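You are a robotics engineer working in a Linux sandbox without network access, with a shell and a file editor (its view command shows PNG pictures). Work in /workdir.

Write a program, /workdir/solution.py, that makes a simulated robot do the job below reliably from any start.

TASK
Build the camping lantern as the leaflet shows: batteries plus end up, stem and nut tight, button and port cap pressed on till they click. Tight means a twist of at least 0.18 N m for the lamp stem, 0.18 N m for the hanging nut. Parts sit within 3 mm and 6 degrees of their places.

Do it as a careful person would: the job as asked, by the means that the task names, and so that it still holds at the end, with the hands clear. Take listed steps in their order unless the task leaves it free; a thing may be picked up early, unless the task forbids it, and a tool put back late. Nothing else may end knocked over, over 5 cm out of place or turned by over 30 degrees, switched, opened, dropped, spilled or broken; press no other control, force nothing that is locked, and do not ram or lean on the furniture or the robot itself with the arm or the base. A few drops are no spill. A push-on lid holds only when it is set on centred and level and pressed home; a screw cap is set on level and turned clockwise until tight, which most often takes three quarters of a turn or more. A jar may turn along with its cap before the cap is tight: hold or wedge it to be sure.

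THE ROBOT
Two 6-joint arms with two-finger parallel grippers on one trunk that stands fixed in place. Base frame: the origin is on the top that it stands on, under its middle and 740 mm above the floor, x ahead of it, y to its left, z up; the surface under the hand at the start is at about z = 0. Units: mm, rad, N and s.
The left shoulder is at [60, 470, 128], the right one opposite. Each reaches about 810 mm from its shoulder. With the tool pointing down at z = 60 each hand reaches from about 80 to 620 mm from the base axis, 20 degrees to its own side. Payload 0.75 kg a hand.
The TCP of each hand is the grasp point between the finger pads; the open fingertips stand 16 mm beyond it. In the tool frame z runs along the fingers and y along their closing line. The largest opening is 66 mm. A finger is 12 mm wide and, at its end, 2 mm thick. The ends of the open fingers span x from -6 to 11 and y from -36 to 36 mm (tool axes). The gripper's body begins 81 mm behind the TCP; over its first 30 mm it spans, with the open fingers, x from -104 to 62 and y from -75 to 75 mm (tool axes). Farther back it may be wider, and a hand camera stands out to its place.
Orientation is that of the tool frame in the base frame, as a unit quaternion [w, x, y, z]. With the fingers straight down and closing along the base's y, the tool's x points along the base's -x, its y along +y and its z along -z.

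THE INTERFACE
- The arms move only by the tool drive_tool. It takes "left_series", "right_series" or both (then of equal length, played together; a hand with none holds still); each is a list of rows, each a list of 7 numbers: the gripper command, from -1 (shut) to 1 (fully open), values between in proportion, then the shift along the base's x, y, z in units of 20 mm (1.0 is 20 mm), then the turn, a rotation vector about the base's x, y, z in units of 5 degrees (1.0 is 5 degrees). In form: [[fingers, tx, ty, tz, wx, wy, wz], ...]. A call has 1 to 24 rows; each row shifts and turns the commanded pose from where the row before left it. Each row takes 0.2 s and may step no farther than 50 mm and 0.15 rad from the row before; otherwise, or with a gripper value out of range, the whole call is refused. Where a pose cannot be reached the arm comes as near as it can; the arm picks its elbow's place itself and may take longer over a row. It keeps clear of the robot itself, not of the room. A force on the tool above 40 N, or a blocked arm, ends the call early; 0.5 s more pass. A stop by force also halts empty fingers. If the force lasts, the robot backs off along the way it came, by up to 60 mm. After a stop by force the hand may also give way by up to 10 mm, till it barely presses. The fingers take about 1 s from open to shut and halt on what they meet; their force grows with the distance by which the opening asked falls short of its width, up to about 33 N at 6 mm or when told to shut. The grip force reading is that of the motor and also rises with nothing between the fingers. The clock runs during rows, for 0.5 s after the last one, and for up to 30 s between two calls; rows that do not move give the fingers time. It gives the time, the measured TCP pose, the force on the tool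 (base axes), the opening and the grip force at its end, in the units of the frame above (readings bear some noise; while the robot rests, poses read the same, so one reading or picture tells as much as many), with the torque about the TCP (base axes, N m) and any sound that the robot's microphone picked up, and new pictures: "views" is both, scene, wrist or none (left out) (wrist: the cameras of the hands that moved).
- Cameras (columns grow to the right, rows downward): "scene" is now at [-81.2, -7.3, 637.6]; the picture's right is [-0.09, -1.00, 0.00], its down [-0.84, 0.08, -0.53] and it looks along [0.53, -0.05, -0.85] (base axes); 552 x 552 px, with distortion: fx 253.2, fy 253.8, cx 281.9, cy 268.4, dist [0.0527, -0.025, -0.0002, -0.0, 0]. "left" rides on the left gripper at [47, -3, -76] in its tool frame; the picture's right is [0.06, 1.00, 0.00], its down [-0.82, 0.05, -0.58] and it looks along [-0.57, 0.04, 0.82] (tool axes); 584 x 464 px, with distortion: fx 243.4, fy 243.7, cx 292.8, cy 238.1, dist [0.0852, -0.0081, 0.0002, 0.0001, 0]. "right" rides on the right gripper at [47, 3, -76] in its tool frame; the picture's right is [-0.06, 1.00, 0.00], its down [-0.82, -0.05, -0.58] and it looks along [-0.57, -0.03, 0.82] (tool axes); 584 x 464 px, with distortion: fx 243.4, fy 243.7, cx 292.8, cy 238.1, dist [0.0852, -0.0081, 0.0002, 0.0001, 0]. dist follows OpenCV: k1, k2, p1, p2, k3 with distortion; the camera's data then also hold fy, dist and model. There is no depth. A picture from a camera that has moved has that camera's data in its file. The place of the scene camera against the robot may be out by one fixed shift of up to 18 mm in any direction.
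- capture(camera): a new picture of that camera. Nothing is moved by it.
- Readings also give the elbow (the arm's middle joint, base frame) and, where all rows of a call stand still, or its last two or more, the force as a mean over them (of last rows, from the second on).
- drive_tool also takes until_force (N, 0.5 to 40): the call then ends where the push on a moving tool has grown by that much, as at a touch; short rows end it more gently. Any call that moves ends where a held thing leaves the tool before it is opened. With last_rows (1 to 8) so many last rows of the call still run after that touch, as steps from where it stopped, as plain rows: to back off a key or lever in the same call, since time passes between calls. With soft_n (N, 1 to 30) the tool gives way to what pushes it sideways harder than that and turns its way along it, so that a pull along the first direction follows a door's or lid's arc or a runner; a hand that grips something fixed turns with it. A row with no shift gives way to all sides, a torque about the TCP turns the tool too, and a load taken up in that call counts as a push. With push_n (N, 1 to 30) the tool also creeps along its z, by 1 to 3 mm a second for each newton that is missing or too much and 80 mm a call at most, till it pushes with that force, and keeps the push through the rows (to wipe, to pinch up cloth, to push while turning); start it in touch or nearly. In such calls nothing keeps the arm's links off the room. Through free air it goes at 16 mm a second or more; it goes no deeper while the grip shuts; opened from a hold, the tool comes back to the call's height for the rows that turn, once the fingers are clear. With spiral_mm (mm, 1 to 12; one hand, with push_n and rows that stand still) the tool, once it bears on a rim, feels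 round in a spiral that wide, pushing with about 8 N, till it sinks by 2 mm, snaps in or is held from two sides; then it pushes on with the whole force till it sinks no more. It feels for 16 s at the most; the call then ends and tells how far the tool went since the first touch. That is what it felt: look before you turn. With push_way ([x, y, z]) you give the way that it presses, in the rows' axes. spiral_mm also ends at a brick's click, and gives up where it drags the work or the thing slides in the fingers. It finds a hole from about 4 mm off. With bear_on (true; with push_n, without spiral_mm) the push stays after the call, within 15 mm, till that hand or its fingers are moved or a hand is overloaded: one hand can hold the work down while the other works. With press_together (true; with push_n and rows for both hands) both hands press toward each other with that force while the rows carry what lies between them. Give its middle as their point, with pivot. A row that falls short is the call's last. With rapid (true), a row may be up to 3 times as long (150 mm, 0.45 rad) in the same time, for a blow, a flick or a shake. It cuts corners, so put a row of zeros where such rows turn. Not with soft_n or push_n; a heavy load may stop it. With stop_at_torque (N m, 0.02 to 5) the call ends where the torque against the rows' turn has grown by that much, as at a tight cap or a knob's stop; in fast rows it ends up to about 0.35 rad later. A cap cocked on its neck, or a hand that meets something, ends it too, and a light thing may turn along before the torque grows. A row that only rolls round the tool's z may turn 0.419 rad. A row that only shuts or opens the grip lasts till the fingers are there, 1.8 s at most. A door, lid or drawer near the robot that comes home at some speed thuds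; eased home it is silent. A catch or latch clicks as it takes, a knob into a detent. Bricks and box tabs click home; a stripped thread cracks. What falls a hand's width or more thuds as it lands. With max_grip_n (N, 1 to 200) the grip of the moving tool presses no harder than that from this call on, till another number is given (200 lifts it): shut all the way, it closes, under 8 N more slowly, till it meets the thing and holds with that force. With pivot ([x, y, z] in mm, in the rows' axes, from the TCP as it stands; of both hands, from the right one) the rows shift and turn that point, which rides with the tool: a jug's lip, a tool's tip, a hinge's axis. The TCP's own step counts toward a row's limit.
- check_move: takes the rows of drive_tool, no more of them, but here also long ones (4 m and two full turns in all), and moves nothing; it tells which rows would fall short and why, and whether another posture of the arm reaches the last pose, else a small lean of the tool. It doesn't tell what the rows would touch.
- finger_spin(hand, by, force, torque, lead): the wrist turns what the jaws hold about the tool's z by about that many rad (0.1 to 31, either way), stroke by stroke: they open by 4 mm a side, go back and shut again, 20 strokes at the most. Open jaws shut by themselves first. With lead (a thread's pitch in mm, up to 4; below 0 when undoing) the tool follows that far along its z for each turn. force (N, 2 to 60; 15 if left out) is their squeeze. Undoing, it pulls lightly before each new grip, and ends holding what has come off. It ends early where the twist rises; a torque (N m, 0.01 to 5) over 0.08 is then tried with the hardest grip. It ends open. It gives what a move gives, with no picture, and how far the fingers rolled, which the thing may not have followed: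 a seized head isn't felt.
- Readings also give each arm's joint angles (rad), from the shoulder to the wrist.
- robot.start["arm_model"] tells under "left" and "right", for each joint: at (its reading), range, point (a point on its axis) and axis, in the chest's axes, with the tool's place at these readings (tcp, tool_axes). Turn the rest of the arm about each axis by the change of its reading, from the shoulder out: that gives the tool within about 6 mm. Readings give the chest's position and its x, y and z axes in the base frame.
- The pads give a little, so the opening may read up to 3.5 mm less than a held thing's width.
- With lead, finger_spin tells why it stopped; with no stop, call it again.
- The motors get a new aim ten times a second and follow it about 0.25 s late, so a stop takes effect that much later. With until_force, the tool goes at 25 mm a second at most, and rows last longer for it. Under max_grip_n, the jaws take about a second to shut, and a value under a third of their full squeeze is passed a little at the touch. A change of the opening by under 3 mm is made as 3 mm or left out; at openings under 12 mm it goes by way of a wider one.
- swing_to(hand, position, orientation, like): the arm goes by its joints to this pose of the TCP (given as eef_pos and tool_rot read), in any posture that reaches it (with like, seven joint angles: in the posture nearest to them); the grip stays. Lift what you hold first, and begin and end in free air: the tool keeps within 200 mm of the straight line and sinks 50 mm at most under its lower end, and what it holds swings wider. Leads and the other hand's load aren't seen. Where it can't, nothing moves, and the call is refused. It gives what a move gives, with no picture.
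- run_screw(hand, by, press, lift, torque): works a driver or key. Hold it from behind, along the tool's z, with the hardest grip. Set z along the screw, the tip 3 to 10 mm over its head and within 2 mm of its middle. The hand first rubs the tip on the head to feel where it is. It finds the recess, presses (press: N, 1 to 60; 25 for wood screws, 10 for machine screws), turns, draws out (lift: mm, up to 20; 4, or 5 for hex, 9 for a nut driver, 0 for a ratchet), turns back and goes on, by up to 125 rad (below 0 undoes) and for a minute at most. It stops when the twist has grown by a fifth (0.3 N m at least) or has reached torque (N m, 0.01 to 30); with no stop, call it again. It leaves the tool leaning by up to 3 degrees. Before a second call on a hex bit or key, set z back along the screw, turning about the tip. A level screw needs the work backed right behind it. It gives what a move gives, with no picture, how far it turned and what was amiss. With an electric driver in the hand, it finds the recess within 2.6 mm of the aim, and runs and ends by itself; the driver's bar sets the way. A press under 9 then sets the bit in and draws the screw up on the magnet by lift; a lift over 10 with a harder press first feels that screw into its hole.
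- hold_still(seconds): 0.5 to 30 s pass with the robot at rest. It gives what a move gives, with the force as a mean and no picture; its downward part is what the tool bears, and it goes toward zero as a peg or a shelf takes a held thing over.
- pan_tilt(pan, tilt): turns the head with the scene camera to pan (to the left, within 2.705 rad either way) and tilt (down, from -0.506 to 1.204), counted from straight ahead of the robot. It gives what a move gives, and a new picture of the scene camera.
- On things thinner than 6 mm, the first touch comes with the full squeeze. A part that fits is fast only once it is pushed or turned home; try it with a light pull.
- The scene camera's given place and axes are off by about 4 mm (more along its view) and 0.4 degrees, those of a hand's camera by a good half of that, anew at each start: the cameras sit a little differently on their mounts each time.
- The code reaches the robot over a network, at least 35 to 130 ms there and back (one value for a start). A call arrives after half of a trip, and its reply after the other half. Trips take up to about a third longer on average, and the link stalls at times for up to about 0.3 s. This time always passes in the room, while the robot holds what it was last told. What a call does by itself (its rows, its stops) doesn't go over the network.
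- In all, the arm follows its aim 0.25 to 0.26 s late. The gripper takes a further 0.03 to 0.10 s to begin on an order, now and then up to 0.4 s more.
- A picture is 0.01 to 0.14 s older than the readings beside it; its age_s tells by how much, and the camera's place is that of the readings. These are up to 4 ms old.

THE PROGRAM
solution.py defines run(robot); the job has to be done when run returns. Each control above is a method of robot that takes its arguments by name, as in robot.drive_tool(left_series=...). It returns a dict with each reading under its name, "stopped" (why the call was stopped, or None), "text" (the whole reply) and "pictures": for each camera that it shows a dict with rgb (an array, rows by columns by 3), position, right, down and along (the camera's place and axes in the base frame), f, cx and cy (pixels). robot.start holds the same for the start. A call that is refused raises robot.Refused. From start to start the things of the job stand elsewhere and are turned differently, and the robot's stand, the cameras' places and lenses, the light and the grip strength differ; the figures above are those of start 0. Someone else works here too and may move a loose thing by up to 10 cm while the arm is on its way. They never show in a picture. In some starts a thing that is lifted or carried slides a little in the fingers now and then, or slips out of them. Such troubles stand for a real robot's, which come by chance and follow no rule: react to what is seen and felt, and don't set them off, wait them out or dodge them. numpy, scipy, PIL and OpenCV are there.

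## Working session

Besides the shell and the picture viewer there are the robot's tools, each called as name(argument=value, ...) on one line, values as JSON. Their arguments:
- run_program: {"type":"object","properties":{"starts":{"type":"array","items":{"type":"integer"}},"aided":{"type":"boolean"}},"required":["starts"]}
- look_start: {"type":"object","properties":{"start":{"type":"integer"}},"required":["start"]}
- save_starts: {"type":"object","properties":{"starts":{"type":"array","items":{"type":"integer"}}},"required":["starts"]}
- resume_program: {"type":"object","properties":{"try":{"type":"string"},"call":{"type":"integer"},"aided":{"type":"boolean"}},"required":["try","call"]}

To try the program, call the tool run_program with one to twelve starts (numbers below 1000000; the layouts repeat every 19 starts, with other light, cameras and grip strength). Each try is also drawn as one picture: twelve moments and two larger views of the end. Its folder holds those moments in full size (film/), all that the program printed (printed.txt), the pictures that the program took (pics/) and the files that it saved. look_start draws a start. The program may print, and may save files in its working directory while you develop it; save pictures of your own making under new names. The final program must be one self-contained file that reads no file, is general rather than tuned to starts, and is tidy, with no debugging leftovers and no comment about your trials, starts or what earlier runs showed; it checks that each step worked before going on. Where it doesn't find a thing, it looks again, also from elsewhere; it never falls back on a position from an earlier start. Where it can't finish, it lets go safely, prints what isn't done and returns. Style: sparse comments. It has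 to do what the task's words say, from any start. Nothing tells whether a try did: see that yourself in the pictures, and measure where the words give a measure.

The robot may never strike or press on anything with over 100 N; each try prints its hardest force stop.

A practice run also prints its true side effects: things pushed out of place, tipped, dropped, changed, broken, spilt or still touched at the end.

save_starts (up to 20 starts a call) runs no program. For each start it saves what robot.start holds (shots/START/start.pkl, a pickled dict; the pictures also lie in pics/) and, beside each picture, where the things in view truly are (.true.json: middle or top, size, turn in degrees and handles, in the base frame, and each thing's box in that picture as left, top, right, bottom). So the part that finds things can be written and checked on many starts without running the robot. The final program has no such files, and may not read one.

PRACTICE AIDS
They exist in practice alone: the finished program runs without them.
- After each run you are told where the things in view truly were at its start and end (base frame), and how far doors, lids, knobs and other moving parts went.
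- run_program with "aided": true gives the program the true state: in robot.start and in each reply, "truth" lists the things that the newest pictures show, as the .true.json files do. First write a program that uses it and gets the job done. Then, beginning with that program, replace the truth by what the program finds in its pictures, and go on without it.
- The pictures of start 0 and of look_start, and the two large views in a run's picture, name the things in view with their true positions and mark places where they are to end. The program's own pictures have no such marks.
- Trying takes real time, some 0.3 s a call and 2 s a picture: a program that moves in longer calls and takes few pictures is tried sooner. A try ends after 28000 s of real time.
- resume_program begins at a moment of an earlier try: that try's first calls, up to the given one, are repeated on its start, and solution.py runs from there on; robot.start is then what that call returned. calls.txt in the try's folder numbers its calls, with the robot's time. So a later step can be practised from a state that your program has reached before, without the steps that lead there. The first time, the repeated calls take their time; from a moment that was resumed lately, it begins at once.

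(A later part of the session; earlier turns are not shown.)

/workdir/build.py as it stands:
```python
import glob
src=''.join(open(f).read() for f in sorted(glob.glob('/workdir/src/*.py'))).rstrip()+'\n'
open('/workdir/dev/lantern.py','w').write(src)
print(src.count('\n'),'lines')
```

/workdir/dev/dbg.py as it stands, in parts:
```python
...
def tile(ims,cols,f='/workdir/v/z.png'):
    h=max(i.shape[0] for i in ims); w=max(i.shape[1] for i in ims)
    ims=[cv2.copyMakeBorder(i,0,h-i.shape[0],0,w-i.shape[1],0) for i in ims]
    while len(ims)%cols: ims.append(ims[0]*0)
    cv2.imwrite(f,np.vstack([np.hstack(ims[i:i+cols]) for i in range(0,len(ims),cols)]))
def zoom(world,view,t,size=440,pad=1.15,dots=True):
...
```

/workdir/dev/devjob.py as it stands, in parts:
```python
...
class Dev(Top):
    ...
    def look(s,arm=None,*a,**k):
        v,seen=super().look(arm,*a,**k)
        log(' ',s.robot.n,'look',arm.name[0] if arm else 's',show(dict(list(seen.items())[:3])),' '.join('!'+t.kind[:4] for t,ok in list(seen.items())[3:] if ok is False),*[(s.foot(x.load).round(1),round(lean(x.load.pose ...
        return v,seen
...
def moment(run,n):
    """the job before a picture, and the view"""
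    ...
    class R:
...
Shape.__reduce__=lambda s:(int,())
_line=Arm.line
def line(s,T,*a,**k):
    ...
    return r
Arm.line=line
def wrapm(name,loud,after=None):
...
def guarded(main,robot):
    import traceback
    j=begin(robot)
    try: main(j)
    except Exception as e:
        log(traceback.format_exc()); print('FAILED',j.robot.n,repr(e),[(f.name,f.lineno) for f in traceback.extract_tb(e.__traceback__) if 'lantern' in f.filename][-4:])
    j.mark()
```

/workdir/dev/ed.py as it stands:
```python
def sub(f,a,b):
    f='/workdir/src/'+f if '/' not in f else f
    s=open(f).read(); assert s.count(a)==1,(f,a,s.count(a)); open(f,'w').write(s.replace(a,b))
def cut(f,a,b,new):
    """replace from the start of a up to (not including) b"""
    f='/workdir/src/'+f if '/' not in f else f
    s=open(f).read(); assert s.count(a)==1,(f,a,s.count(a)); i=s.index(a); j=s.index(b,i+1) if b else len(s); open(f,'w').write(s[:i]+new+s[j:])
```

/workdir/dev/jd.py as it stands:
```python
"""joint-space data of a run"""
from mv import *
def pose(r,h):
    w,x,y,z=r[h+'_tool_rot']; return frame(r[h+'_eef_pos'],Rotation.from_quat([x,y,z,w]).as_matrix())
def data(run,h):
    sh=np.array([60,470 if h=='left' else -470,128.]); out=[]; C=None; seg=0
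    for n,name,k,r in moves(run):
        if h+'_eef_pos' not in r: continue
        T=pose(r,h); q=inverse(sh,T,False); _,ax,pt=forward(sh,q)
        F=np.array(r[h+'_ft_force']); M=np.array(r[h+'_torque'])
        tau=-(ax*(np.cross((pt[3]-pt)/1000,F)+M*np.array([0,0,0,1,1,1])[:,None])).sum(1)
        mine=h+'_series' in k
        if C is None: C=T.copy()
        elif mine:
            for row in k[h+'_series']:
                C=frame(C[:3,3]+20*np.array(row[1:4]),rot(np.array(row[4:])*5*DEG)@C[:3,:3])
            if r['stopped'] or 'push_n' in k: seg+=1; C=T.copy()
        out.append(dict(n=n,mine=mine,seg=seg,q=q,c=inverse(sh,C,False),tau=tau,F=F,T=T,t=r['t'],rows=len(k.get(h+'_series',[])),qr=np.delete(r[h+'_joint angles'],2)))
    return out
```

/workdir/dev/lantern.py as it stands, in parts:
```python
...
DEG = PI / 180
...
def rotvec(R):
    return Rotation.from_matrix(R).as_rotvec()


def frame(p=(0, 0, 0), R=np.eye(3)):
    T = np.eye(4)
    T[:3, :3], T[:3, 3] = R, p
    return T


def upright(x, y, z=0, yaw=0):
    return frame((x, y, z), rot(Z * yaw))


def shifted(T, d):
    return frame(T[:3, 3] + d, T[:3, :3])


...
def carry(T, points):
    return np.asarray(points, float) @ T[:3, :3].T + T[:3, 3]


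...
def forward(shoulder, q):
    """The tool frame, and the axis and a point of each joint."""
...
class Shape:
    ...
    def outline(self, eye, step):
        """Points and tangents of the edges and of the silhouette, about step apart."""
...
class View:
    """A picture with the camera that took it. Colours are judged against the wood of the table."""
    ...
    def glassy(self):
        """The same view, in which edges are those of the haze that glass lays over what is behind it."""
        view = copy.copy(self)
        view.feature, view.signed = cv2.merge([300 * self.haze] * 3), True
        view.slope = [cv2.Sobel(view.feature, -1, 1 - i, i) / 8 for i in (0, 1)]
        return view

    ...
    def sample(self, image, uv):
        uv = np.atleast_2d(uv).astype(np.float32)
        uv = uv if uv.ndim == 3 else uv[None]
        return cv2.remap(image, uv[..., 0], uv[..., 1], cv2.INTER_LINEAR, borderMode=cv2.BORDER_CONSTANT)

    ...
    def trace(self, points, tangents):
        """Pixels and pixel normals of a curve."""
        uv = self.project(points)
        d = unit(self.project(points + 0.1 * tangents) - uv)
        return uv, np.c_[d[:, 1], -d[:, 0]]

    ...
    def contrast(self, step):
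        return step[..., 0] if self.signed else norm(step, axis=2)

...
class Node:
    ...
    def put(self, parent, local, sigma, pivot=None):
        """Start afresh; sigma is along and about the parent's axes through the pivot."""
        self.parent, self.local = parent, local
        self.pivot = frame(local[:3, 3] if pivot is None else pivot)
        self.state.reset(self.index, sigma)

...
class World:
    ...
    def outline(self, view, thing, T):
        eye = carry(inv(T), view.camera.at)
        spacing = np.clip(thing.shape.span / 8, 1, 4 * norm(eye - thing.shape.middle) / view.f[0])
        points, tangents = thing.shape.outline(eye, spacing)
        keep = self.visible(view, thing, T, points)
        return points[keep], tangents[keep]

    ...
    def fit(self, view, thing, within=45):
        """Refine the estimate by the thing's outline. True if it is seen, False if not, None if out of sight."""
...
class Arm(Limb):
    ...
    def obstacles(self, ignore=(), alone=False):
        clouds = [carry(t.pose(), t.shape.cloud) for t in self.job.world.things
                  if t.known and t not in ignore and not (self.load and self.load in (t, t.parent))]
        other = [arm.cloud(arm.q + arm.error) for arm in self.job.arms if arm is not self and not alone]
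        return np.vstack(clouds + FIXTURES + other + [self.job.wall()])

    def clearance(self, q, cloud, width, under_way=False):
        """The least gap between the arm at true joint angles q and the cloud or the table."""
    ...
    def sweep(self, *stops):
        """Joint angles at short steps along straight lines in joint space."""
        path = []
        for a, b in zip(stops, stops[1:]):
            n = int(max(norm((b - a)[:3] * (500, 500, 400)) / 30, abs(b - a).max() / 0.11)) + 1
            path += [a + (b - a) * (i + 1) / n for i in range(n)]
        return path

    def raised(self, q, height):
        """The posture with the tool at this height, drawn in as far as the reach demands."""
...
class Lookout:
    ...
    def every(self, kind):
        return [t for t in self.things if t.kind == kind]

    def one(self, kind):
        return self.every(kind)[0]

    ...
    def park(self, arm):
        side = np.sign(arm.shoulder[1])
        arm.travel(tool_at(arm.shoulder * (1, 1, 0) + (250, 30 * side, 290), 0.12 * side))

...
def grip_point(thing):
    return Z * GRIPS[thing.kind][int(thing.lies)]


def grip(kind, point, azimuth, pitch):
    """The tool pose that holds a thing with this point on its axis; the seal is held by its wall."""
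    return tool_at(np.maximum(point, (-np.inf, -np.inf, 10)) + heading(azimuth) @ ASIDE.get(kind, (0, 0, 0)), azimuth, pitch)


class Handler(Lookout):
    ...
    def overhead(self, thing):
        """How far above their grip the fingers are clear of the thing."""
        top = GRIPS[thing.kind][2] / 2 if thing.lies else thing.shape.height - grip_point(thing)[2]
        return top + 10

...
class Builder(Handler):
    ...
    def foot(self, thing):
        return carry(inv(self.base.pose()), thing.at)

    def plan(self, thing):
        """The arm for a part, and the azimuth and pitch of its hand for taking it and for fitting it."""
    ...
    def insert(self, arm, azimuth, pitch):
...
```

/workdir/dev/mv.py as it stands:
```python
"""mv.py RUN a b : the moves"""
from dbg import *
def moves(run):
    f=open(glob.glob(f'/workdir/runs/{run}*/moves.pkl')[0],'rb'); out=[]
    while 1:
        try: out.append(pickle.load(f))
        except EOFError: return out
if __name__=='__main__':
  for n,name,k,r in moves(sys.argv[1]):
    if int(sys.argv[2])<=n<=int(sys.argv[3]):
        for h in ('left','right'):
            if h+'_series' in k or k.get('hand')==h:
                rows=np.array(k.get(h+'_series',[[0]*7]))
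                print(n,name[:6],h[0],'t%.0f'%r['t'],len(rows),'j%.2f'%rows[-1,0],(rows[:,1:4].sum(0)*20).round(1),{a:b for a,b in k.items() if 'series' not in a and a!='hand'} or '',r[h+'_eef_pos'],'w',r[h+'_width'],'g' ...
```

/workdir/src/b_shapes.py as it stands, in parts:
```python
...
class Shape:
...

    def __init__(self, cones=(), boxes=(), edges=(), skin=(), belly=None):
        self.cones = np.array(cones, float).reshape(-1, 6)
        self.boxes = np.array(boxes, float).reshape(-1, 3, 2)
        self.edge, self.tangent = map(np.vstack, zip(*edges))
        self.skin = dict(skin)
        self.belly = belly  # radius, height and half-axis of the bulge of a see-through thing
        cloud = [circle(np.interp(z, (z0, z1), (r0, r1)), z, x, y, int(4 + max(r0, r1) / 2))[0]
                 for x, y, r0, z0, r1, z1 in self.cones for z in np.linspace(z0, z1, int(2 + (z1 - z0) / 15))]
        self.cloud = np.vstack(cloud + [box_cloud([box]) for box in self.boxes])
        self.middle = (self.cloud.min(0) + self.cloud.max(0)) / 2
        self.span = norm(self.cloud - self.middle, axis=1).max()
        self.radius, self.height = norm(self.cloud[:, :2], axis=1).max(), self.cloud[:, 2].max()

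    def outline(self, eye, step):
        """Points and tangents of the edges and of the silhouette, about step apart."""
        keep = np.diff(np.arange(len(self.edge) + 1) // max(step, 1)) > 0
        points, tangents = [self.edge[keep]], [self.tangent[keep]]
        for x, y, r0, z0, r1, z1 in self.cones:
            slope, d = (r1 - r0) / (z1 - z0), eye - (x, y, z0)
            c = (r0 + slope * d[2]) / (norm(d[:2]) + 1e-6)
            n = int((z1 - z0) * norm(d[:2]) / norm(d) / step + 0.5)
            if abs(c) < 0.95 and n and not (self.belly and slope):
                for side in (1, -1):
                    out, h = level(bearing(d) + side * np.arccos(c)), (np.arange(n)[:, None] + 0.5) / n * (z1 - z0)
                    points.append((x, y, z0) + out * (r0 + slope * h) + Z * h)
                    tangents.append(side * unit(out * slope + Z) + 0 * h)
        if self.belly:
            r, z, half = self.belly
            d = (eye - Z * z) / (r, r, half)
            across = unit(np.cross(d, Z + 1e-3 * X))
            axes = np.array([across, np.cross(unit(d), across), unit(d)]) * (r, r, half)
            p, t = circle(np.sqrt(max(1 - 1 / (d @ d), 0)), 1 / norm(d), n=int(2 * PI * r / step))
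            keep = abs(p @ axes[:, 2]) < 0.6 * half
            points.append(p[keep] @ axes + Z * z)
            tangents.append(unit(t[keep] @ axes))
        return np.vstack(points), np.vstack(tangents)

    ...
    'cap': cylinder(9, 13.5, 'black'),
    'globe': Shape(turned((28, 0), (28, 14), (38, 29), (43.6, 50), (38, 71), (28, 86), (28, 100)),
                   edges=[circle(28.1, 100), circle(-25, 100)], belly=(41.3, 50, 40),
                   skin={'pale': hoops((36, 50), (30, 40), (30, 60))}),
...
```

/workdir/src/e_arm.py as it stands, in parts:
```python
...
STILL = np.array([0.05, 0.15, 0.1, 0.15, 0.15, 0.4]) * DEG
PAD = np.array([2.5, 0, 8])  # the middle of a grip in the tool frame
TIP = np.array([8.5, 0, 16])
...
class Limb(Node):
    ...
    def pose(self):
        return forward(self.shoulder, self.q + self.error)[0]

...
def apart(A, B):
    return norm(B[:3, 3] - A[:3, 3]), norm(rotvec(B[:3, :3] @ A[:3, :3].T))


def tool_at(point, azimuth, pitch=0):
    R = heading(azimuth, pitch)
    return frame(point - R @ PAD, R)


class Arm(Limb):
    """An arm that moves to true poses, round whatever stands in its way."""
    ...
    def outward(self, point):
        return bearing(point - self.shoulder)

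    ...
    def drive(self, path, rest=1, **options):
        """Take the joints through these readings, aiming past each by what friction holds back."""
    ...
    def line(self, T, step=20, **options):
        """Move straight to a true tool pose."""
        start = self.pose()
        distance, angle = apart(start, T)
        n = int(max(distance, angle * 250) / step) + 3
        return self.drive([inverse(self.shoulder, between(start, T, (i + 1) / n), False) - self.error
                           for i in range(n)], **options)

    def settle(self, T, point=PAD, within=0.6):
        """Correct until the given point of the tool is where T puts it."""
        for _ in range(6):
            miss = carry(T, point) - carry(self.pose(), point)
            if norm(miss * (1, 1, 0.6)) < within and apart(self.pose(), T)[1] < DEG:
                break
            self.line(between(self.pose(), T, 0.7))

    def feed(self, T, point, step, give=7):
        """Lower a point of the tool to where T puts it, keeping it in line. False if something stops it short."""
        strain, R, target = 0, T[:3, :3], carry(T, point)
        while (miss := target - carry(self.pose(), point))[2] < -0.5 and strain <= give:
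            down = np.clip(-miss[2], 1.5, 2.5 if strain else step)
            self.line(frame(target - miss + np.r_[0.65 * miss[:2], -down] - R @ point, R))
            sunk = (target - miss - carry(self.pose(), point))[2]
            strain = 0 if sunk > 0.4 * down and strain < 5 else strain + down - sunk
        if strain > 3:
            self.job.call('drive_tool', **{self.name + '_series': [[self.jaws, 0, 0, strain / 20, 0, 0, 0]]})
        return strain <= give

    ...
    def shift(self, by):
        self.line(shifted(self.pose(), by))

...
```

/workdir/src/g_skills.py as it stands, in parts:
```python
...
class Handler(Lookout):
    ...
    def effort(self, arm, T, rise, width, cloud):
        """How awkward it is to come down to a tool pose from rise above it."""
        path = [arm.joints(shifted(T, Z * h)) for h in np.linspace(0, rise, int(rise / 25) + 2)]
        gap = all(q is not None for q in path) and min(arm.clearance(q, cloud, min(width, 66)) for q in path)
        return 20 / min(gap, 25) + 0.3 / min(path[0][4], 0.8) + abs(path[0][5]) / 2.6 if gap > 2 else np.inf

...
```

run_program(starts=[20])

```text
start 20: the program ran to its end; ended at 80 s after 70 calls; force stops 0; side effects: none; picture: runs/030_start20/film.png
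truly, at the start (base frame, mm): lantern base middle [188.0, -11.0, 50.0], turned -43.0 degrees; large battery middle [328.0, -215.0, 25.0], turned -156.0 degrees; guard rod middle [320.0, 348.0, 88.0], turned -80.0 degrees; large battery middle [122.0, 197.0, 25.0], turned 13.0 degrees; guard rod middle [362.0, 356.0, 88.0], turned -80.0 degrees; large battery middle [290.0, 272.0, 25.0], turned -177.0 degrees; guard rod middle [405.0, 364.0, 88.0], turned -80.0 degrees; large battery middle [348.0, 287.0, 25.0], turned -30.0 degrees; guard rod middle [447.0, 372.0, 88.0], turned -80.0 degrees; battery cover middle [393.0, 185.0, 23.0], turned -19.0 degrees; diffuser tube middle [106.0, 257.0, 37.0], turned 58.0 degrees; globe seal middle [443.0, -160.0, 4.0], turned 2.0 degrees; lantern globe middle [572.0, -185.0, 50.0], turned -9.0 degrees; reflector disc middle [372.0, -8.0, 12.0], turned -151.0 degrees; lantern hood middle [597.0, -352.0, 20.0], turned 158.0 degrees; lamp stem middle [502.0, 382.0, 76.0], turned -80.0 degrees
truly, at the end (base frame, mm): lantern base middle [188.0, -11.0, 50.0], turned -43.0 degrees; large battery middle [328.0, -215.0, 25.0], turned -156.0 degrees; guard rod middle [320.0, 348.0, 88.0], turned -80.0 degrees; large battery middle [122.0, 197.0, 25.0], turned 13.0 degrees; guard rod middle [362.0, 356.0, 88.0], turned -80.0 degrees; large battery middle [290.0, 272.0, 25.0], turned -177.0 degrees; guard rod middle [405.0, 364.0, 88.0], turned -80.0 degrees; large battery middle [348.0, 287.0, 25.0], turned -30.0 degrees; guard rod middle [447.0, 372.0, 88.0], turned -80.0 degrees; battery cover middle [393.0, 185.0, 23.0], turned -19.0 degrees; diffuser tube middle [106.0, 257.0, 37.0], turned 58.0 degrees; globe seal middle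 [443.0, -160.0, 4.0], turned 2.0 degrees; lantern globe middle [572.0, -185.0, 50.0], turned -9.0 degrees; reflector disc middle [372.0, -8.0, 12.0], turned -151.0 degrees; lantern hood middle [597.0, -352.0, 20.0], turned 158.0 degrees; lamp stem middle [502.0, 382.0, 76.0], turned -80.0 degrees
A 1
B 20
C 40
D 70
MARK 70
```

```bash
cd /workdir/dev && python - <<'EOF'
from jd import *
np.set_printoptions(precision=2,suppress=True,linewidth=200)
D=data('030','left'); p=None
f=lambda v,k=2:' '.join(f'{x:5.{k}f}' for x in v)
for d in D[:56]:
    if p is not None: print(d['n'],f(d['T'][:3,3]-D[0]['T'][:3,3],1),'|',f((d['q']-p['q'])/DEG),'|',f(d['tau'][:5],1))
    p=d
EOF
```

```text
2   0.0   0.0   0.0 |  0.00  0.00  0.00  0.00  0.00  0.00 |  -0.0   0.7   1.3   0.0  -0.3
3   0.0   0.0   0.0 |  0.00  0.00  0.00  0.00  0.00  0.00 |  -0.3   1.3   1.9   0.1  -0.3
4   0.0   0.0   0.0 |  0.00  0.00  0.00  0.00  0.00  0.00 |  -0.1   1.1   1.6   0.0  -0.3
5   0.0   0.0   0.0 |  0.00  0.00  0.00  0.00  0.00  0.00 |  -0.3   1.3   1.8   0.0  -0.3
6   0.0   0.0   0.0 |  0.00  0.00  0.00  0.00  0.00  0.00 |   0.1   1.1   1.6   0.0  -0.3
7   0.0   0.0   0.0 |  0.00  0.00  0.00  0.00  0.00  0.00 |  -0.2   1.0   1.6   0.1  -0.3
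8   0.0   0.0   0.0 |  0.00  0.00  0.00  0.00  0.00  0.00 |  -0.3   0.8   1.4   0.0  -0.3
9   0.0   0.0   0.0 |  0.00  0.00  0.00  0.00  0.00  0.00 |  -0.1   1.1   1.8   0.1  -0.3
10   0.0   0.0   0.0 |  0.00  0.00  0.00  0.00  0.00  0.00 |  -0.1   0.9   1.6   0.0  -0.3
11   0.0   0.0   0.0 |  0.00  0.00  0.00  0.00  0.00  0.00 |   0.1   1.3   1.6   0.1  -0.3
12   0.0   0.0   0.0 |  0.00  0.00  0.00  0.00  0.00  0.00 |   0.1   1.0   1.8   0.0  -0.3
13   0.0   0.0   0.0 |  0.00  0.00  0.00  0.00  0.00  0.00 |  -0.3   0.8   1.6   0.0  -0.3
14   0.0   0.0   0.0 |  0.00  0.00  0.00  0.00  0.00  0.00 |  -0.2   1.2   1.6   0.0  -0.3
15   0.0   0.0   0.0 |  0.00  0.00  0.00  0.00  0.00  0.00 |  -0.2   1.1   1.6   0.0  -0.3
16   0.0   0.0   0.0 |  0.00  0.00  0.00  0.00  0.00  0.00 |  -0.2   0.8   1.5   0.0  -0.3
17   0.0   0.0   0.0 |  0.00  0.00  0.00  0.00  0.00  0.00 |  -0.4   1.4   1.9   0.0  -0.3
18   0.0   0.0  -0.1 |  0.00  0.00  0.02 -0.00 -0.02  0.00 |  -0.2   1.0   1.7   0.0  -0.3
19   0.0   0.0  -0.1 |  0.00  0.00  0.00  0.00  0.00  0.00 |  -0.5   1.0   1.7   0.1  -0.3
20   0.0   0.0  -0.1 |  0.00  0.00  0.00  0.00  0.00  0.00 |  -0.4   1.0   1.6   0.0  -0.3
21  -0.2  -0.1  -0.9 | -0.03 -0.00  0.16 -0.00 -0.15 -0.03 |  -0.1   1.1   1.7   0.0  -0.3
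22  -0.3  -0.1  -1.1 | -0.01 -0.01  0.05 -0.00 -0.04  0.14 |   0.3   0.8   1.5   0.1  -0.3
23  -0.3  -0.1  -1.1 |  0.00  0.00  0.00  0.00  0.00  0.00 |   0.0   1.8   1.4   0.0  -0.3
24  -0.3  -0.1  -1.1 |  0.00  0.00  0.00  0.00  0.00  0.00 |  -0.1   1.8   1.4   0.0  -0.3
25   0.0  -0.5  -1.3 | -0.00 -0.08  0.14  0.00 -0.32  0.00 |  -0.3   1.4   1.7   0.1  -0.3
26  -0.3  -0.8  -1.7 | -0.06  0.01  0.06  0.00 -0.07 -0.06 |  -0.5   1.2   1.6   0.1  -0.3
27  -0.8  -0.3  -3.2 | -0.01  0.05  0.22 -0.00 -0.01 -0.01 |   0.0   0.9   1.2   0.1  -0.3
28  -1.1   0.2  -4.4 |  0.03 -0.04  0.28 -0.05 -0.14  0.04 |   0.0   0.3   1.5   0.1  -0.3
29  -1.1   0.2  -4.4 |  0.00  0.00  0.00  0.00  0.00  0.00 |  -0.3   0.8   1.2   0.0  -0.3
30  -1.1   0.2  -4.4 |  0.00  0.00  0.00  0.00  0.00  0.00 |   0.0   1.0   1.2   0.0  -0.3
31  -1.1   0.2  -4.4 |  0.00  0.00  0.00  0.00  0.00  0.00 |   0.1   1.1   1.3   0.0  -0.3
32  -0.8  -0.2  -4.6 | -0.03  0.03 -0.00  0.05 -0.13 -0.03 |  -0.3   0.8   1.6   0.0  -0.3
33  -0.8  -0.2  -4.6 |  0.00  0.00  0.00  0.00  0.00  0.00 |  -0.0   1.6   2.0   0.0  -0.3
34  -0.8  -0.2  -4.6 |  0.00  0.00  0.00  0.00  0.00  0.00 |   0.0   1.1   1.7   0.0  -0.3
35  -0.8  -0.2  -4.6 |  0.00  0.00  0.00  0.00  0.00  0.00 |   0.0   1.4   1.8   0.0  -0.3
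36  -0.8  -0.2  -4.6 |  0.00  0.00  0.00  0.00  0.00  0.00 |  -0.1   0.9   1.2   0.0  -0.3
37  -0.8  -0.2  -4.6 |  0.00  0.00  0.00  0.00  0.00  0.00 |  -0.2   1.9   0.8   0.1  -0.2
38  -0.5  -0.4  -4.5 |  0.04 -0.04  0.03 -0.05 -0.15  0.04 |  -0.0   1.7   1.3   0.1  -0.3
39  -0.5  -0.4  -4.5 |  0.00  0.00  0.00  0.00  0.00  0.00 |   0.1   1.5   1.4   0.0  -0.3
40  -0.5  -0.5  -6.4 | -0.01  0.03  0.32  0.00 -0.35  0.10 |  -0.1   1.4   1.6   0.0  -0.3
41  -0.5  -0.4  -6.4 |  0.01 -0.02  0.02 -0.00 -0.01  0.01 |   0.2   1.5   1.2   0.0  -0.1
42  -0.5  -0.4  -6.4 |  0.00  0.00  0.00  0.00  0.00  0.00 |   0.2   0.8   0.6   0.1  -0.1
43  -0.5  -0.4  -6.4 |  0.00  0.00  0.00  0.00  0.00  0.00 |   0.3   1.5   1.2   0.0  -0.1
44  -0.5  -0.4  -6.4 |  0.00  0.00 -0.00 -0.00  0.00  0.15 |  -0.2   1.6   0.5   0.1  -0.1
45  -0.5  -0.4  -6.4 |  0.00  0.00  0.00  0.00  0.00  0.00 |   0.5   1.5   0.4   0.1  -0.1
46  -0.7  -0.7  -7.5 | -0.05  0.21 -0.07 -0.00  0.12 -0.10 |   0.2   1.6  -0.1   0.0   0.0
47   0.5  -0.1  -7.5 |  0.19  0.05 -0.07  0.00  0.02  0.19 |   0.3   1.5  -0.3   0.0   0.0
48   0.5  -0.1  -7.6 |  0.00  0.00  0.02 -0.00 -0.02  0.00 |  -0.1   1.5  -0.5   0.0   0.0
49   0.2  -0.3  -8.7 | -0.08  0.11  0.06  0.05 -0.02 -0.08 |   0.3   1.7  -0.6  -0.0   0.0
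50   0.2  -0.3  -8.7 |  0.00  0.00  0.00  0.00  0.00  0.00 |  -0.3   1.6  -0.8   0.1   0.0
51   0.2  -0.3  -8.7 |  0.00  0.00  0.00  0.00  0.00  0.00 |  -0.2   1.6  -0.9   0.1   0.0
52   0.4  -0.4  -9.8 |  0.04  0.12  0.05 -0.05 -0.07  0.04 |   0.2   1.4  -1.6   0.1   0.2
53   0.6  -0.7  -9.3 | -0.00  0.07 -0.18  0.00  0.12 -0.00 |   0.4   1.1  -2.0   0.0   0.3
54   0.7  -0.7  -9.3 |  0.01  0.01 -0.02  0.00  0.00  0.01 |   0.6   1.0  -1.3   0.0   0.1
55   0.7  -0.7  -9.3 |  0.00  0.00  0.00  0.00  0.00  0.00 |   0.6   1.4  -1.0   0.1   0.1
56   0.9  -0.9  -9.9 |  0.01  0.06  0.03 -0.00 -0.09  0.01 |   0.1   1.1  -1.8   0.0   0.1
```

```bash
cd /workdir/dev && python - <<'EOF'
from ed import *
cut('e_arm.py',"    def settle(self","    def feed(self",'''    def correct(self, point, shift, R):
        """Shift a point of the tool a little and turn it towards R, if possible without reversing shoulder or elbow."""
        now, axes, joints = forward(self.shoulder, self.q + self.error)
        J = (np.hstack([np.cross(axes, carry(now, point) - joints), axes]) / FINE).T
        wanted, options = np.r_[shift, 0.7 * rotvec(R @ now[:3, :3].T)] / FINE, []
        for free in itertools.product((0, 1), repeat=2):
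            A = J * (1, *free, 1, 1, 1)
            step = np.linalg.solve(A.T @ A + np.eye(6) / (1.5 * DEG) ** 2, A.T @ wanted)
            options.append((wanted @ (wanted - A @ step) + 3 * (step * self.lag < 0)[1:3].sum(), step))
        step = min(options, key=lambda option: option[0])[1]
        return self.drive([self.q + step * f for f in (1 / 3, 2 / 3, 1)])

    def settle(self, T, point=PAD, within=0.6):
        """Correct until the given point of the tool is where T puts it."""
        for leeway in np.arange(1, 3, 0.15):
            miss = carry(T, point) - carry(self.pose(), point)
            if norm(miss * (1, 1, 0.5)) < within * leeway and apart(self.pose(), T)[1] < 1.3 * DEG * leeway:
                break
            self.correct(point, 0.7 * miss, T[:3, :3])

''')
sub('e_arm.py',"self.line(frame(target - miss + np.r_[0.65 * miss[:2], -down] - R @ point, R))","self.correct(point, np.r_[0.65 * miss[:2], -down], T[:3, :3])")
sub('e_arm.py',"strain, R, target = 0, T[:3, :3], carry(T, point)","strain, target = 0, carry(T, point)")
sub('e_arm.py',"PAD = np.array","FINE = np.array([0.4, 0.4, 0.7, 0.4 * DEG, 0.4 * DEG, 0.8 * DEG])\nPAD = np.array")
sub('/workdir/dev/devjob.py',"_line=Arm.line","_line=Arm.correct")
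sub('/workdir/dev/devjob.py',"Arm.line=line","Arm.correct=line")
EOF
cd .. && python build.py && cat > solution.py <<'EOF'
import sys; sys.path.insert(0,'/workdir/dev')
from devjob import *
def main(j):
    a=j.arms[0]; j.arms[1].shift(Z*60); a.shift(Z*60); j.park(j.arms[1]); rng=np.random.default_rng(1)
    new=lambda p,s,R:a.correct(p,s,R)
    old=lambda p,s,R:a.line(frame(carry(a.pose(),p)+s-R@p,R))
    for pos,az,pitch,pt in (((300,150,260),0,0,PAD+40*Z),((455,-130,250),-22,50,PAD),((220,20,270),60,0,PAD+60*Z),((420,-20,270),-30,20,PAD+40*Z)):
        pos=np.array(pos,float); T=tool_at(pos,a.outward(pos)+az*DEG,pitch*DEG)
        for name,f in (('old',old),('new',new)):
            lat=[];ang=[];zs=[];E=[]
            for rep in range(2):
                a.line(shifted(T,Z*12)); goal=carry(T,pt)
                for i in range(16):
                    m=goal-carry(a.pose(),pt); d=12 if i<2 else 2
                    f(pt,np.r_[.65*m[:2],-d],T[:3,:3]); m2=goal-carry(a.pose(),pt)
                    if i>2: lat.append(norm(m2[:2])); ang.append(apart(a.pose(),T)[1]/DEG); zs.append(m2[2]-m[2]-d)
            for rep in range(4):
                a.line(shifted(T,Z*15)); a.line(shifted(T,Z*4+rng.normal(0,1.5,3)*(1,1,0))); e=[]
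                for i in range(5):
                    f(pt,.7*(goal-carry(a.pose(),pt)),T[:3,:3]); e.append(norm((goal-carry(a.pose(),pt))*(1,1,.5)))
                E.append(e)
            r=lambda x:np.sqrt(np.mean(np.square(x),0)).round(2)
            print(name,'q3 %.0f'%(a.q[2]/DEG),'feed lat',r(lat),'max %.1f'%max(lat),'ang',r(ang),'z',r(zs),'settle',r(E))
def run(robot): guarded(main,robot)
EOF
```

```text
1540 lines
```

run_program(starts=[20])

```text
start 20: the program ran to its end; ended at 734 s after 500 calls; force stops 0; side effects: none; picture: runs/031_start20/film.png
truly, at the start (base frame, mm): lantern base middle [188.0, -11.0, 50.0], turned -43.0 degrees; large battery middle [328.0, -215.0, 25.0], turned -156.0 degrees; guard rod middle [320.0, 348.0, 88.0], turned -80.0 degrees; large battery middle [122.0, 197.0, 25.0], turned 13.0 degrees; guard rod middle [362.0, 356.0, 88.0], turned -80.0 degrees; large battery middle [290.0, 272.0, 25.0], turned -177.0 degrees; guard rod middle [405.0, 364.0, 88.0], turned -80.0 degrees; large battery middle [348.0, 287.0, 25.0], turned -30.0 degrees; guard rod middle [447.0, 372.0, 88.0], turned -80.0 degrees; battery cover middle [393.0, 185.0, 23.0], turned -19.0 degrees; diffuser tube middle [106.0, 257.0, 37.0], turned 58.0 degrees; globe seal middle [443.0, -160.0, 4.0], turned 2.0 degrees; lantern globe middle [572.0, -185.0, 50.0], turned -9.0 degrees; reflector disc middle [372.0, -8.0, 12.0], turned -151.0 degrees; lantern hood middle [597.0, -352.0, 20.0], turned 158.0 degrees; lamp stem middle [502.0, 382.0, 76.0], turned -80.0 degrees
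truly, at the end (base frame, mm): lantern base middle [188.0, -11.0, 50.0], turned -43.0 degrees; large battery middle [328.0, -215.0, 25.0], turned -156.0 degrees; guard rod middle [320.0, 348.0, 88.0], turned -80.0 degrees; large battery middle [122.0, 197.0, 25.0], turned 13.0 degrees; guard rod middle [362.0, 356.0, 88.0], turned -80.0 degrees; large battery middle [290.0, 272.0, 25.0], turned -177.0 degrees; large battery middle [348.0, 287.0, 25.0], turned -30.0 degrees; guard rod middle [447.0, 372.0, 88.0], turned -80.0 degrees; battery cover middle [393.0, 185.0, 23.0], turned -19.0 degrees; diffuser tube middle [106.0, 257.0, 37.0], turned 58.0 degrees; globe seal middle [443.0, -160.0, 4.0], turned 2.0 degrees; lantern globe middle [572.0, -185.0, 50.0], turned -9.0 degrees; reflector disc middle [372.0, -8.0, 12.0], turned -151.0 degrees; lantern hood middle [597.0, -352.0, 20.0], turned 158.0 degrees; lamp stem middle [502.0, 382.0, 76.0], turned -80.0 degrees; hanging nut middle [274.0, -286.0, 17.0], turned 120.0 degrees
old q3 71 feed lat 0.76 max 1.4 ang 0.3 z 1.07 settle [1.27 1.   0.92 1.03 1.18]
new q3 71 feed lat 0.86 max 1.8 ang 0.71 z 1.2 settle [1.27 1.24 1.22 1.08 1.24]
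old q3 15 feed lat 8.88 max 21.5 ang 0.92 z 12.66 settle [24.86 26.35 25.04 23.17 23.12]
new q3 15 feed lat 1.28 max 2.5 ang 2.72 z 11.53 settle [10.28  4.85  3.15  5.79  2.94]
old q3 35 feed lat 1.25 max 2.3 ang 0.37 z 1.66 settle [1.27 1.09 1.4  2.02 1.57]
new q3 35 feed lat 0.84 max 1.4 ang 0.73 z 0.97 settle [1.32 1.3  1.23 0.39 0.47]
old q3 11 feed lat 5.16 max 13.9 ang 0.6 z 7.53 settle [36.05 36.43 35.73 36.9  35.21]
new q3 13 feed lat 0.95 max 2.2 ang 2.35 z 8.8 settle [21.74  8.73  4.57  3.95  3.71]
MARK 500
```

```bash
cd /workdir/dev && sed -n '/^def zoom/,/^def [a-y]/p' dbg.py | head -30; python - <<'EOF'
from devjob import *
ims=[]
for n in (460,464,465,425,426):
    j,arm=moment('029',n); g=j.one('globe'); g.found=False
    v,seen=j.look(arm); g.found=True
    if n>450: g.put(j.base,upright(0,0,78),np.zeros(6))
    ims.append(zoom(j.world,v,g,size=500,pad=1.15,dots=True))
    if n==426:
        v.rgb=np.clip(cv2.merge([255+400*v.haze]*3),0,255); ims.append(zoom(j.world,v,g,size=500,pad=1.15,dots=False))
tile(ims,3)
EOF
```

```text
def zoom(world,view,t,size=440,pad=1.15,dots=True):
    uv=view.project(carry(t.pose(),t.shape.cloud)); c=(uv.max(0)+uv.min(0))/2; h=(uv.max(0)-uv.min(0)).max()/2*pad+3; z=size/2/h
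    s=1 if view.camera.parent is None else -1
    M=np.array([[s*z,0,size/2-s*z*c[0]],[0,s*z,size/2-s*z*c[1]]])
    im=cv2.warpAffine((255*(np.clip(view.rgb[...,::-1],0,255)/255)**.8).astype(np.uint8),M,(size,size),flags=cv2.INTER_CUBIC)
    if dots:
        p,_=world.outline(view,t,t.pose())
        for u in view.project(carry(t.pose(),p))@M[:,:2].T+M[:,2]: cv2.circle(im,tuple(np.round(u*8).astype(int)),8,(255,0,255),-1,cv2.LINE_AA,3)
    return im
def plot(panels,f='/workdir/v/z.png',w=1200,h=190):
```

View /workdir/v/z.png

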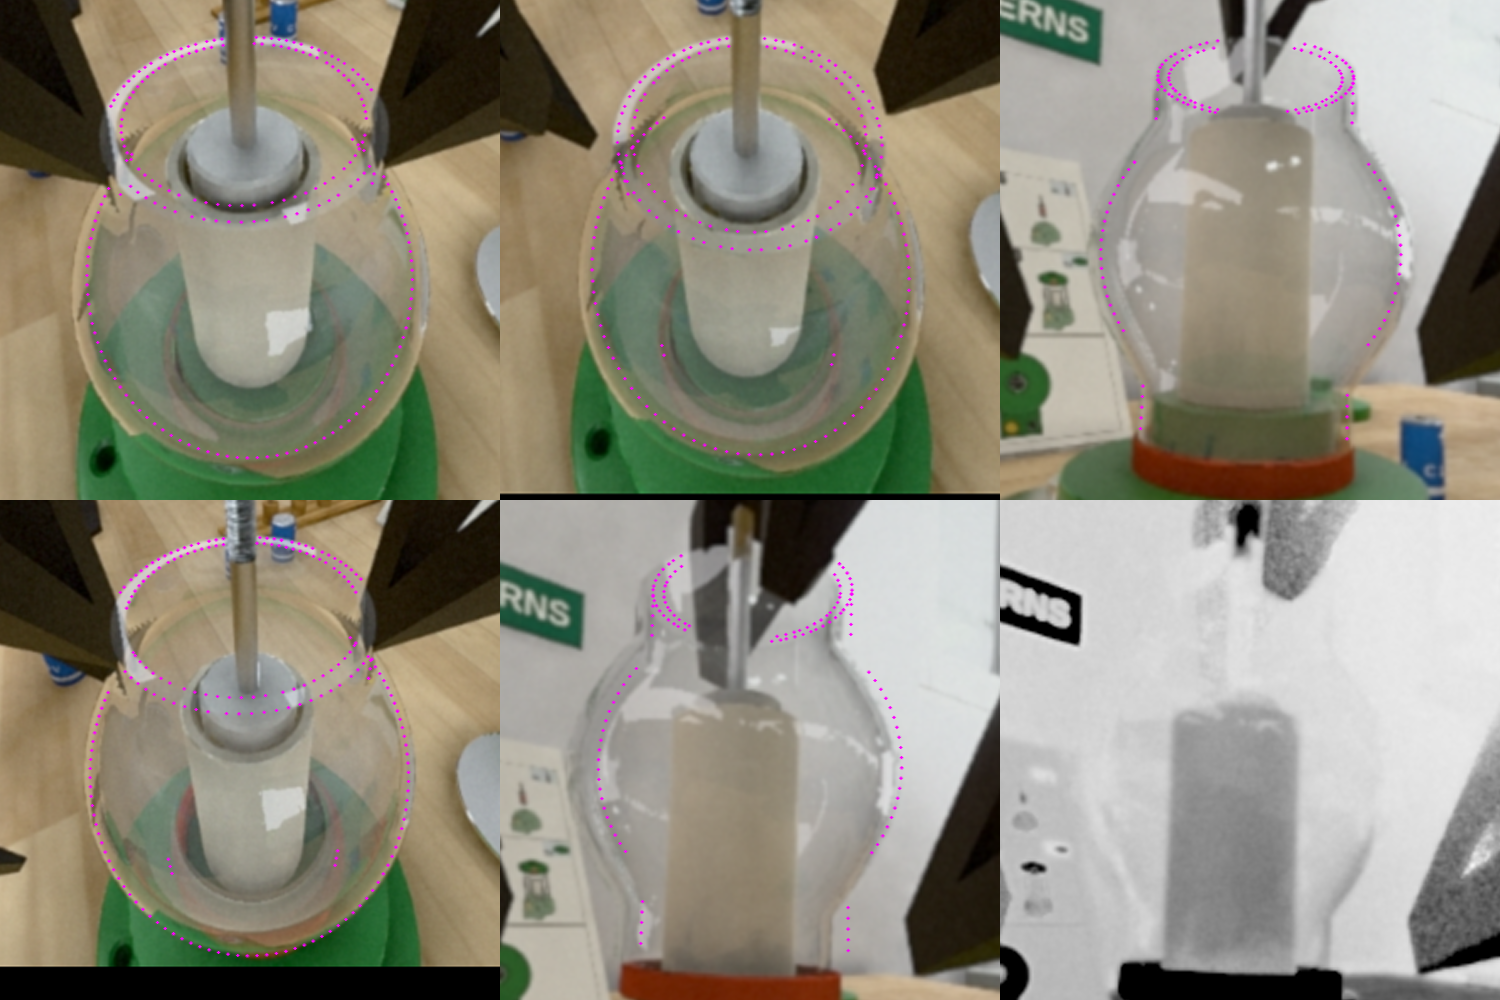

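```bash
cd /workdir/dev && grep -n "install globe\|install rod\|pick . globe\|pick . rod" ../runs/026_start20/log.txt | head; python - <<'EOF'
from devjob import *
np.set_printoptions(precision=1,suppress=True,linewidth=220)
offs=np.arange(-5,3.1,.5); print('    ',offs)
for run,n in [('029',460),('029',464),('029',465),('029',461)]:
    j,arm=moment(run,n); g=j.one('globe'); g.found=False
    v,seen=j.look(arm); g.found=True
    g.put(j.base,upright(0,0,78),np.zeros(6)); sh=copy.copy(g.shape); g.shape=sh
    sh.belly=(43.6,50,40.5); T=g.pose()
    p,t=j.world.outline(v,g,T); k=(norm(p[:,:2],axis=1)>31); p,t=p[k],t[k]
    P=carry(T,p); uv,nr=v.trace(P,t@T[:3,:3].T); sc=v.f[0]/norm(P-v.camera.at,axis=1)
    for name,vv in (('haze',v.glassy()),('rgb ',v)):
        pts=uv[:,None]+nr[:,None]*(offs[None,:,None]*sc[:,None,None])
        gu,gv=(vv.sample(s,pts) for s in vv.slope); a=vv.contrast(gu*nr[:,None,:1]+gv*nr[:,None,1:])
        print(n,name,len(p),np.median(a,0))
EOF
```

```text
172:352 install globe
174:352 pick r globe 29 20
178:365 pick r globe 29 20 w56.8
230:436 install globe [ 1.1 -1.3 81. ] tilt 0.3
232:436 install rod
234:436 pick l rod -15 0
238:449 pick l rod -15 0 w4.5
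263:476 install rod [ 0.4  0.4 18.6] tilt 0.5
265:476 install rod
267:476 pick l rod -3 10
     [-5.  -4.5 -4.  -3.5 -3.  -2.5 -2.  -1.5 -1.  -0.5  0.   0.5  1.   1.5  2.   2.5  3. ]Traceback (most recent call last):
  File "<stdin>", line 8, in <module>
AttributeError: 'int' object has no attribute 'belly' and no __dict__ for setting new attributes
```

```bash
cd /workdir/dev && ls ../runs/026_start20/st | tail -32 | tr '\n' ' '; cat > gl.py <<'EOF'
from devjob import *
np.set_printoptions(precision=1,suppress=True,linewidth=220)
offs=np.arange(-5,3.1,.5); print('    ',offs)
SHAPES['globe'].belly=(43.6,50,40.5)
for run,n in [('029',460),('029',464),('029',465),('029',461)]+[('026',n) for n in (434,435,454,455,459,460,495,496,500,501)]:
    j,arm=moment(run,n); g=j.one('globe'); g.found=False
    v,seen=j.look(arm); g.found=True
    g.put(j.base,upright(0,0,78),np.zeros(6)); T=g.pose()
    p,t=j.world.outline(v,g,T); k=(norm(p[:,:2],axis=1)>31); p,t=p[k],t[k]
    if len(p)<10: continue
    P=carry(T,p); uv,nr=v.trace(P,t@T[:3,:3].T); sc=v.f[0]/norm(P-v.camera.at,axis=1)
    for name,vv in (('haze',v.glassy()),('rgb ',v)):
        pts=uv[:,None]+nr[:,None]*(offs[None,:,None]*sc[:,None,None])
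        gu,gv=(vv.sample(s,pts) for s in vv.slope); a=vv.contrast(gu*nr[:,None,:1]+gv*nr[:,None,1:])
        print(n,name,len(p),' '.join('%3.0f'%x for x in np.median(a,0)*2))
EOF
python gl.py
```

```text
0471.pkl 0472.pkl 0475.pkl 0476.pkl 0479.pkl 0481.pkl 0485.pkl 0490.pkl 0494.pkl 0495.pkl 0501.pkl 0502.pkl 0513.pkl 0514.pkl 0517.pkl 0518.pkl 0520.pkl 0522.pkl 0526.pkl 0531.pkl 0536.pkl 0537.pkl 0542.pkl 0543.pkl 0554.pkl 0555.pkl 0558.pkl 0559.pkl 0562.pkl 0564.pkl 0568.pkl 0574.pkl      [-5.  -4.5 -4.  -3.5 -3.  -2.5 -2.  -1.5 -1.  -0.5  0.   0.5  1.   1.5  2.   2.5  3. ]
460 haze 82   2   4   5   6  12  10  -4  -2   2   6   6   7   4   3   4   9  13
460 rgb  82   3   5   6   7  15  20  24  13  13  15  13  12  14  17  16  13  11
464 haze 89  -0   1   3   5   7  12  16   9   1  -1  -1   7   9  10   8   9   8
464 rgb  89   3   3   4   7   7  13  21  29  24  13  14  17  17  16  17  19  16
465 haze 44  -0  -0  -0  -0   0  -0  -0  -1  -1  -0   0   1   0   1   1   1   2
465 rgb  44   2   2   2   3   4   4  12  18  15  14  11  12  10  11   7   7   7
461 haze 44  -0  -0  -0  -0  -0   0   0  -1  -1  -0   0   0   0   0   0   1   3
461 rgb  44   2   2   2   3   4   4   7  14  19  17  11  10  10  11   9   7   6
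434 haze 69  -1  -1  -0   0   0   1   1   1   4   4   1  -1   3   7   9  10  11
434 rgb  69   4   4   4   5   7   9  11  15  20  20  15  13  17  18  19  21  15
435 haze 69  -1  -1  -0   0   0   1   1   1   4   4   1  -1   3   7   9  10  11
435 rgb  69   4   4   4   5   7   9  11  15  20  20  15  13  17  18  19  21  15
454 haze 50  -3  -3  -2  -1   8  19  31  31  19   8   3   1   1   2   7   8  10
454 rgb  50   4   5   5   5   8  20  29  32  21  11  12  16  18  18  19  18  17
455 haze 50  -3  -3  -2  -1   8  19  31  31  19   8   3   1   1   2   7   8  10
455 rgb  50   4   5   5   5   8  20  29  32  21  11  12  16  18  18  19  18  17
459 haze 64  -2  -2  -2  -2  -2  -3  -5  -3   7  19  16  18  13   6   4   2   3
459 rgb  64   3   3   2   3   3   4   4   5  15  23  20  12  16  17  19  17  16
460 haze 64  -2  -2  -2  -2  -2  -3  -5  -3   7  19  16  18  13   6   4   2   3
460 rgb  64   3   3   2   3   3   4   4   5  15  23  20  12  16  17  19  17  16
495 haze 43   0   0   0  -0   3   8  10  13  16   9   6   2  -0   0   3   5   7
495 rgb  43   3   3   3   4   5   8  18  23  17  15  10  10  11  12  11  10   9
496 haze 43   0   0   0  -0   3   8  10  13  16   9   6   2  -0   0   3   5   7
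496 rgb  43   3   3   3   4   5   8  18  23  17  15  10  10  11  12  11  10   9
500 haze 39  -2   1   5   8  17  31  36  45  40  20   2   1   7   5   9  12  14
500 rgb  39  10  12  12  19  19  30  45  53  48  42  19  19  20  18  15  13  13
501 haze 39  -2   1   5   8  17  31  36  45  40  20   2   1   7   5   9  12  14
501 rgb  39  10  12  12  19  19  30  45  53  48  42  19  19  20  18  15  13  13
```

```bash
cd /workdir/dev && python - <<'EOF'
from ed import *
sub('b_shapes.py',"""        if self.belly:
            r, z, half = self.belly
""","""        for r, z, half in self.belly:
""")
sub('b_shapes.py',"belly=None","belly=()")
sub('b_shapes.py',"# radius, height and half-axis of the bulge of a see-through thing","# radius, height and half-axis of the outer and inner bulge of a glass")
sub('b_shapes.py',"belly=(41.3, 50, 40)","belly=[(44.8, 50, 43), (41, 50, 39.5)]")
sub('b_shapes.py',"(38, 29), (43.6, 50), (38, 71)","(39, 29), (44.8, 50), (39, 71)")
sub('g_skills.py',"+ 0.3 / min(path[0][4], 0.8)","+ 0.3 / min(path[0][4], 0.8) + 0.6 / path[0][2]")
EOF
cd .. && python build.py && cd dev && cat > gl.py <<'EOF'
from devjob import *
rng=np.random.default_rng(0)
mode=sys.argv[1]
if mode=='mix':
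    g0=View.glassy
    def glassy(s):
        v=copy.copy(s); v.feature=cv2.merge([300*s.haze,s.feature[...,0],0*s.haze]); v.signed=True
        v.slope=[cv2.Sobel(v.feature,-1,1-i,i)/8 for i in (0,1)]; return v
    View.glassy=glassy
    View.contrast=lambda s,step: step[...,0]+.7*abs(step[...,1]) if s.signed else norm(step,axis=2)
if mode=='rgb': View.glassy=lambda s:s
for run,n in [('029',460),('029',464),('029',465),('029',461)]+[('026',n) for n in (434,454,459,495,500)]:
    j,arm=moment(run,n); g=j.one('globe'); g.found=False
    v,seen=j.look(arm); g.found=True; st=j.world.state; x,P=st.x.copy(),st.P.copy(); R=[];su=[]
    for k in range(10):
        st.x,st.P=x.copy(),P.copy()
        g.put(j.base,upright(*rng.normal(0,2,2),78+rng.normal(0,1)),np.array([2,2,1,.015,.015,0]),Z*170)
        if j.world.fit(v,g): R.append(j.foot(g)-78*Z)
        su.append(g.support)
    print(run,n,len(R),'sup %.2f'%np.mean(su),*([np.median(R,0).round(1),np.std(R,0).round(1)] if R else []))
EOF
for m in haze mix rgb; do echo $m; python gl.py $m; done
```

```text
1539 lines
haze
029 460 10 sup 0.56 [0.1 0.2 1. ] [0. 0. 0.]
029 464 9 sup 0.52 [-0.5  0.4  1.4] [0.  0.  0.1]
029 465 0 sup 0.03
029 461 0 sup 0.03
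026 434 10 sup 0.44 [-0.3  1.5  1.5] [0.3 0.8 0.2]
026 454 10 sup 0.51 [ 0.3 -1.3 -0.9] [0.5 2.  0.8]
026 459 10 sup 0.48 [-1.9 -0.5 -2.2] [2.  2.  1.2]
026 495 8 sup 0.34 [ 3.6  2.1 -0.2] [1.4 1.  0.7]
026 500 10 sup 0.52 [-0.   0.   0.3] [1.8 0.3 0.5]
mix
029 460 10 sup 0.59 [0.2 0.4 0.9] [0.4 0.5 0.1]
029 464 10 sup 0.60 [-0.4  0.6  1.3] [0.  0.3 0.9]
029 465 1 sup 0.18 [1.6 1.3 0.5] [0. 0. 0.]
029 461 4 sup 0.25 [ 0.7  0.7 -0.2] [0.7 0.3 0.5]
026 434 10 sup 0.54 [-0.3  1.7  1.3] [0.3 0.7 0.5]
026 454 10 sup 0.59 [ 0.1 -1.  -0.8] [0.4 2.1 0.8]
026 459 10 sup 0.56 [-1.8 -0.5 -2.4] [1.  2.6 1.1]
026 495 9 sup 0.42 [ 3.4  2.7 -0.2] [1.3 0.8 0.7]
026 500 10 sup 0.54 [0.  0.2 0.3] [1.2 0.3 0.3]
rgb
029 460 10 sup 0.48 [ 0.6 -0.3  0.5] [0.7 0.8 0.5]
029 464 10 sup 0.44 [ 0.   2.  -1.6] [0.8 0.6 1.3]
029 465 9 sup 0.36 [ 0.2  0.  -0.6] [3.8 0.6 1.2]
029 461 10 sup 0.38 [ 2.2 -0.8 -1.1] [2.9 1.5 1.6]
026 434 10 sup 0.51 [0.4 1.5 1. ] [0.5 1.2 2. ]
026 454 10 sup 0.54 [-0.1 -0.7 -0.9] [0.6 0.4 0.8]
026 459 10 sup 0.51 [-0.8 -0.1 -2.7] [1.  0.7 1.3]
026 495 10 sup 0.44 [-0.8  2.1 -1. ] [1.1 2.2 1.3]
026 500 10 sup 0.42 [-0.9  1.9 -0.2] [0.7 1.9 0.7]
```

```bash
cd /workdir/dev && python - <<'EOF'
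from devjob import *
j,_=moment('029',468); a=j.arms[0]; t=j.every('rod')[0]
arm,take,give=j.plan(t); T=shifted(grip('rod',carry(t.pose(),grip_point(t)),*take),Z*(j.overhead(t)+50))
cloud=a.obstacles(); st=a.q+a.error; goal=a.joints(T)
gap=lambda q:a.clearance(q,cloud,a.width,True)
print(a.at,j.arms[1].at,st/DEG,goal/DEG,gap(st),gap(goal))
for h in (0,120,170,220,270,320,370):
    p=a.sweep(st,a.raised(st,h),a.raised(goal,h),goal); print(h,forward(a.shoulder,a.raised(st,h))[0][:3,3].round(),forward(a.shoulder,a.raised(goal,h))[0][:3,3].round(),[round(gap(q)) for q in p])
EOF
```

```text
[140.07  46.54 117.24] [195.65  -3.46 217.57] [-101.52   10.02  121.3    78.82   56.18 -121.38] [-14.44   8.46  77.71   0.    93.84  -0.17] 26.359669748274992 60.0
0 [140.  47. 117.] [450. 370. 236.] [26, 5, 0, 0, 0, 0, 2, 8, 18, 27, 11, 6, 4, 8, 17, 27, 40, 54, 60, 49, 41, 35, 33, 30, 30, 34, 40, 49, 60, 60]
120 [140.  47. 120.] [450. 370. 236.] [26, 3, 0, 0, 0, 0, 4, 9, 19, 26, 10, 5, 3, 7, 16, 27, 39, 54, 60, 49, 41, 35, 34, 30, 30, 34, 40, 49, 60, 60]
170 [140.  47. 170.] [450. 370. 236.] [22, 25, 29, 12, 2, 0, 0, 0, 0, 0, 12, 2, 0, 0, 0, 8, 22, 38, 56, 60, 60, 52, 45, 42, 41, 38, 39, 43, 50, 60, 60]
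220 [140.  47. 220.] [450. 370. 236.] [23, 27, 24, 13, 2, 0, 0, 0, 0, 0, 0, 0, 0, 0, 0, 9, 22, 35, 51, 60, 60, 60, 60, 56, 51, 50, 46, 45, 47, 52, 60, 60]
270 [140.  47. 270.] [450. 370. 270.] [22, 25, 22, 9, 3, 5, 0, 0, 0, 1, 0, 0, 0, 0, 0, 2, 13, 25, 37, 51, 60, 60, 60, 60, 60, 60, 60, 60, 60, 60, 60, 60, 60, 60, 60]
320 [140.  47. 320.] [450. 370. 320.] [21, 23, 21, 5, 0, 0, 0, 0, 0, 3, 0, 0, 0, 0, 0, 0, 0, 0, 0, 3, 18, 36, 54, 60, 60, 60, 60, 60, 60, 60, 60, 60, 60, 60, 60, 60, 60, 60, 60, 60, 60, 60]
370 [140.  47. 370.] [411. 380. 370.] [21, 22, 14, 0, 0, 0, 0, 0, 20, 5, 0, 0, 0, 0, 0, 0, 0, 0, 1, 14, 27, 41, 55, 60, 60, 60, 60, 60, 60, 60, 60, 60, 60, 60, 60, 60, 60, 60, 60, 60, 60, 60, 60, 60]
```

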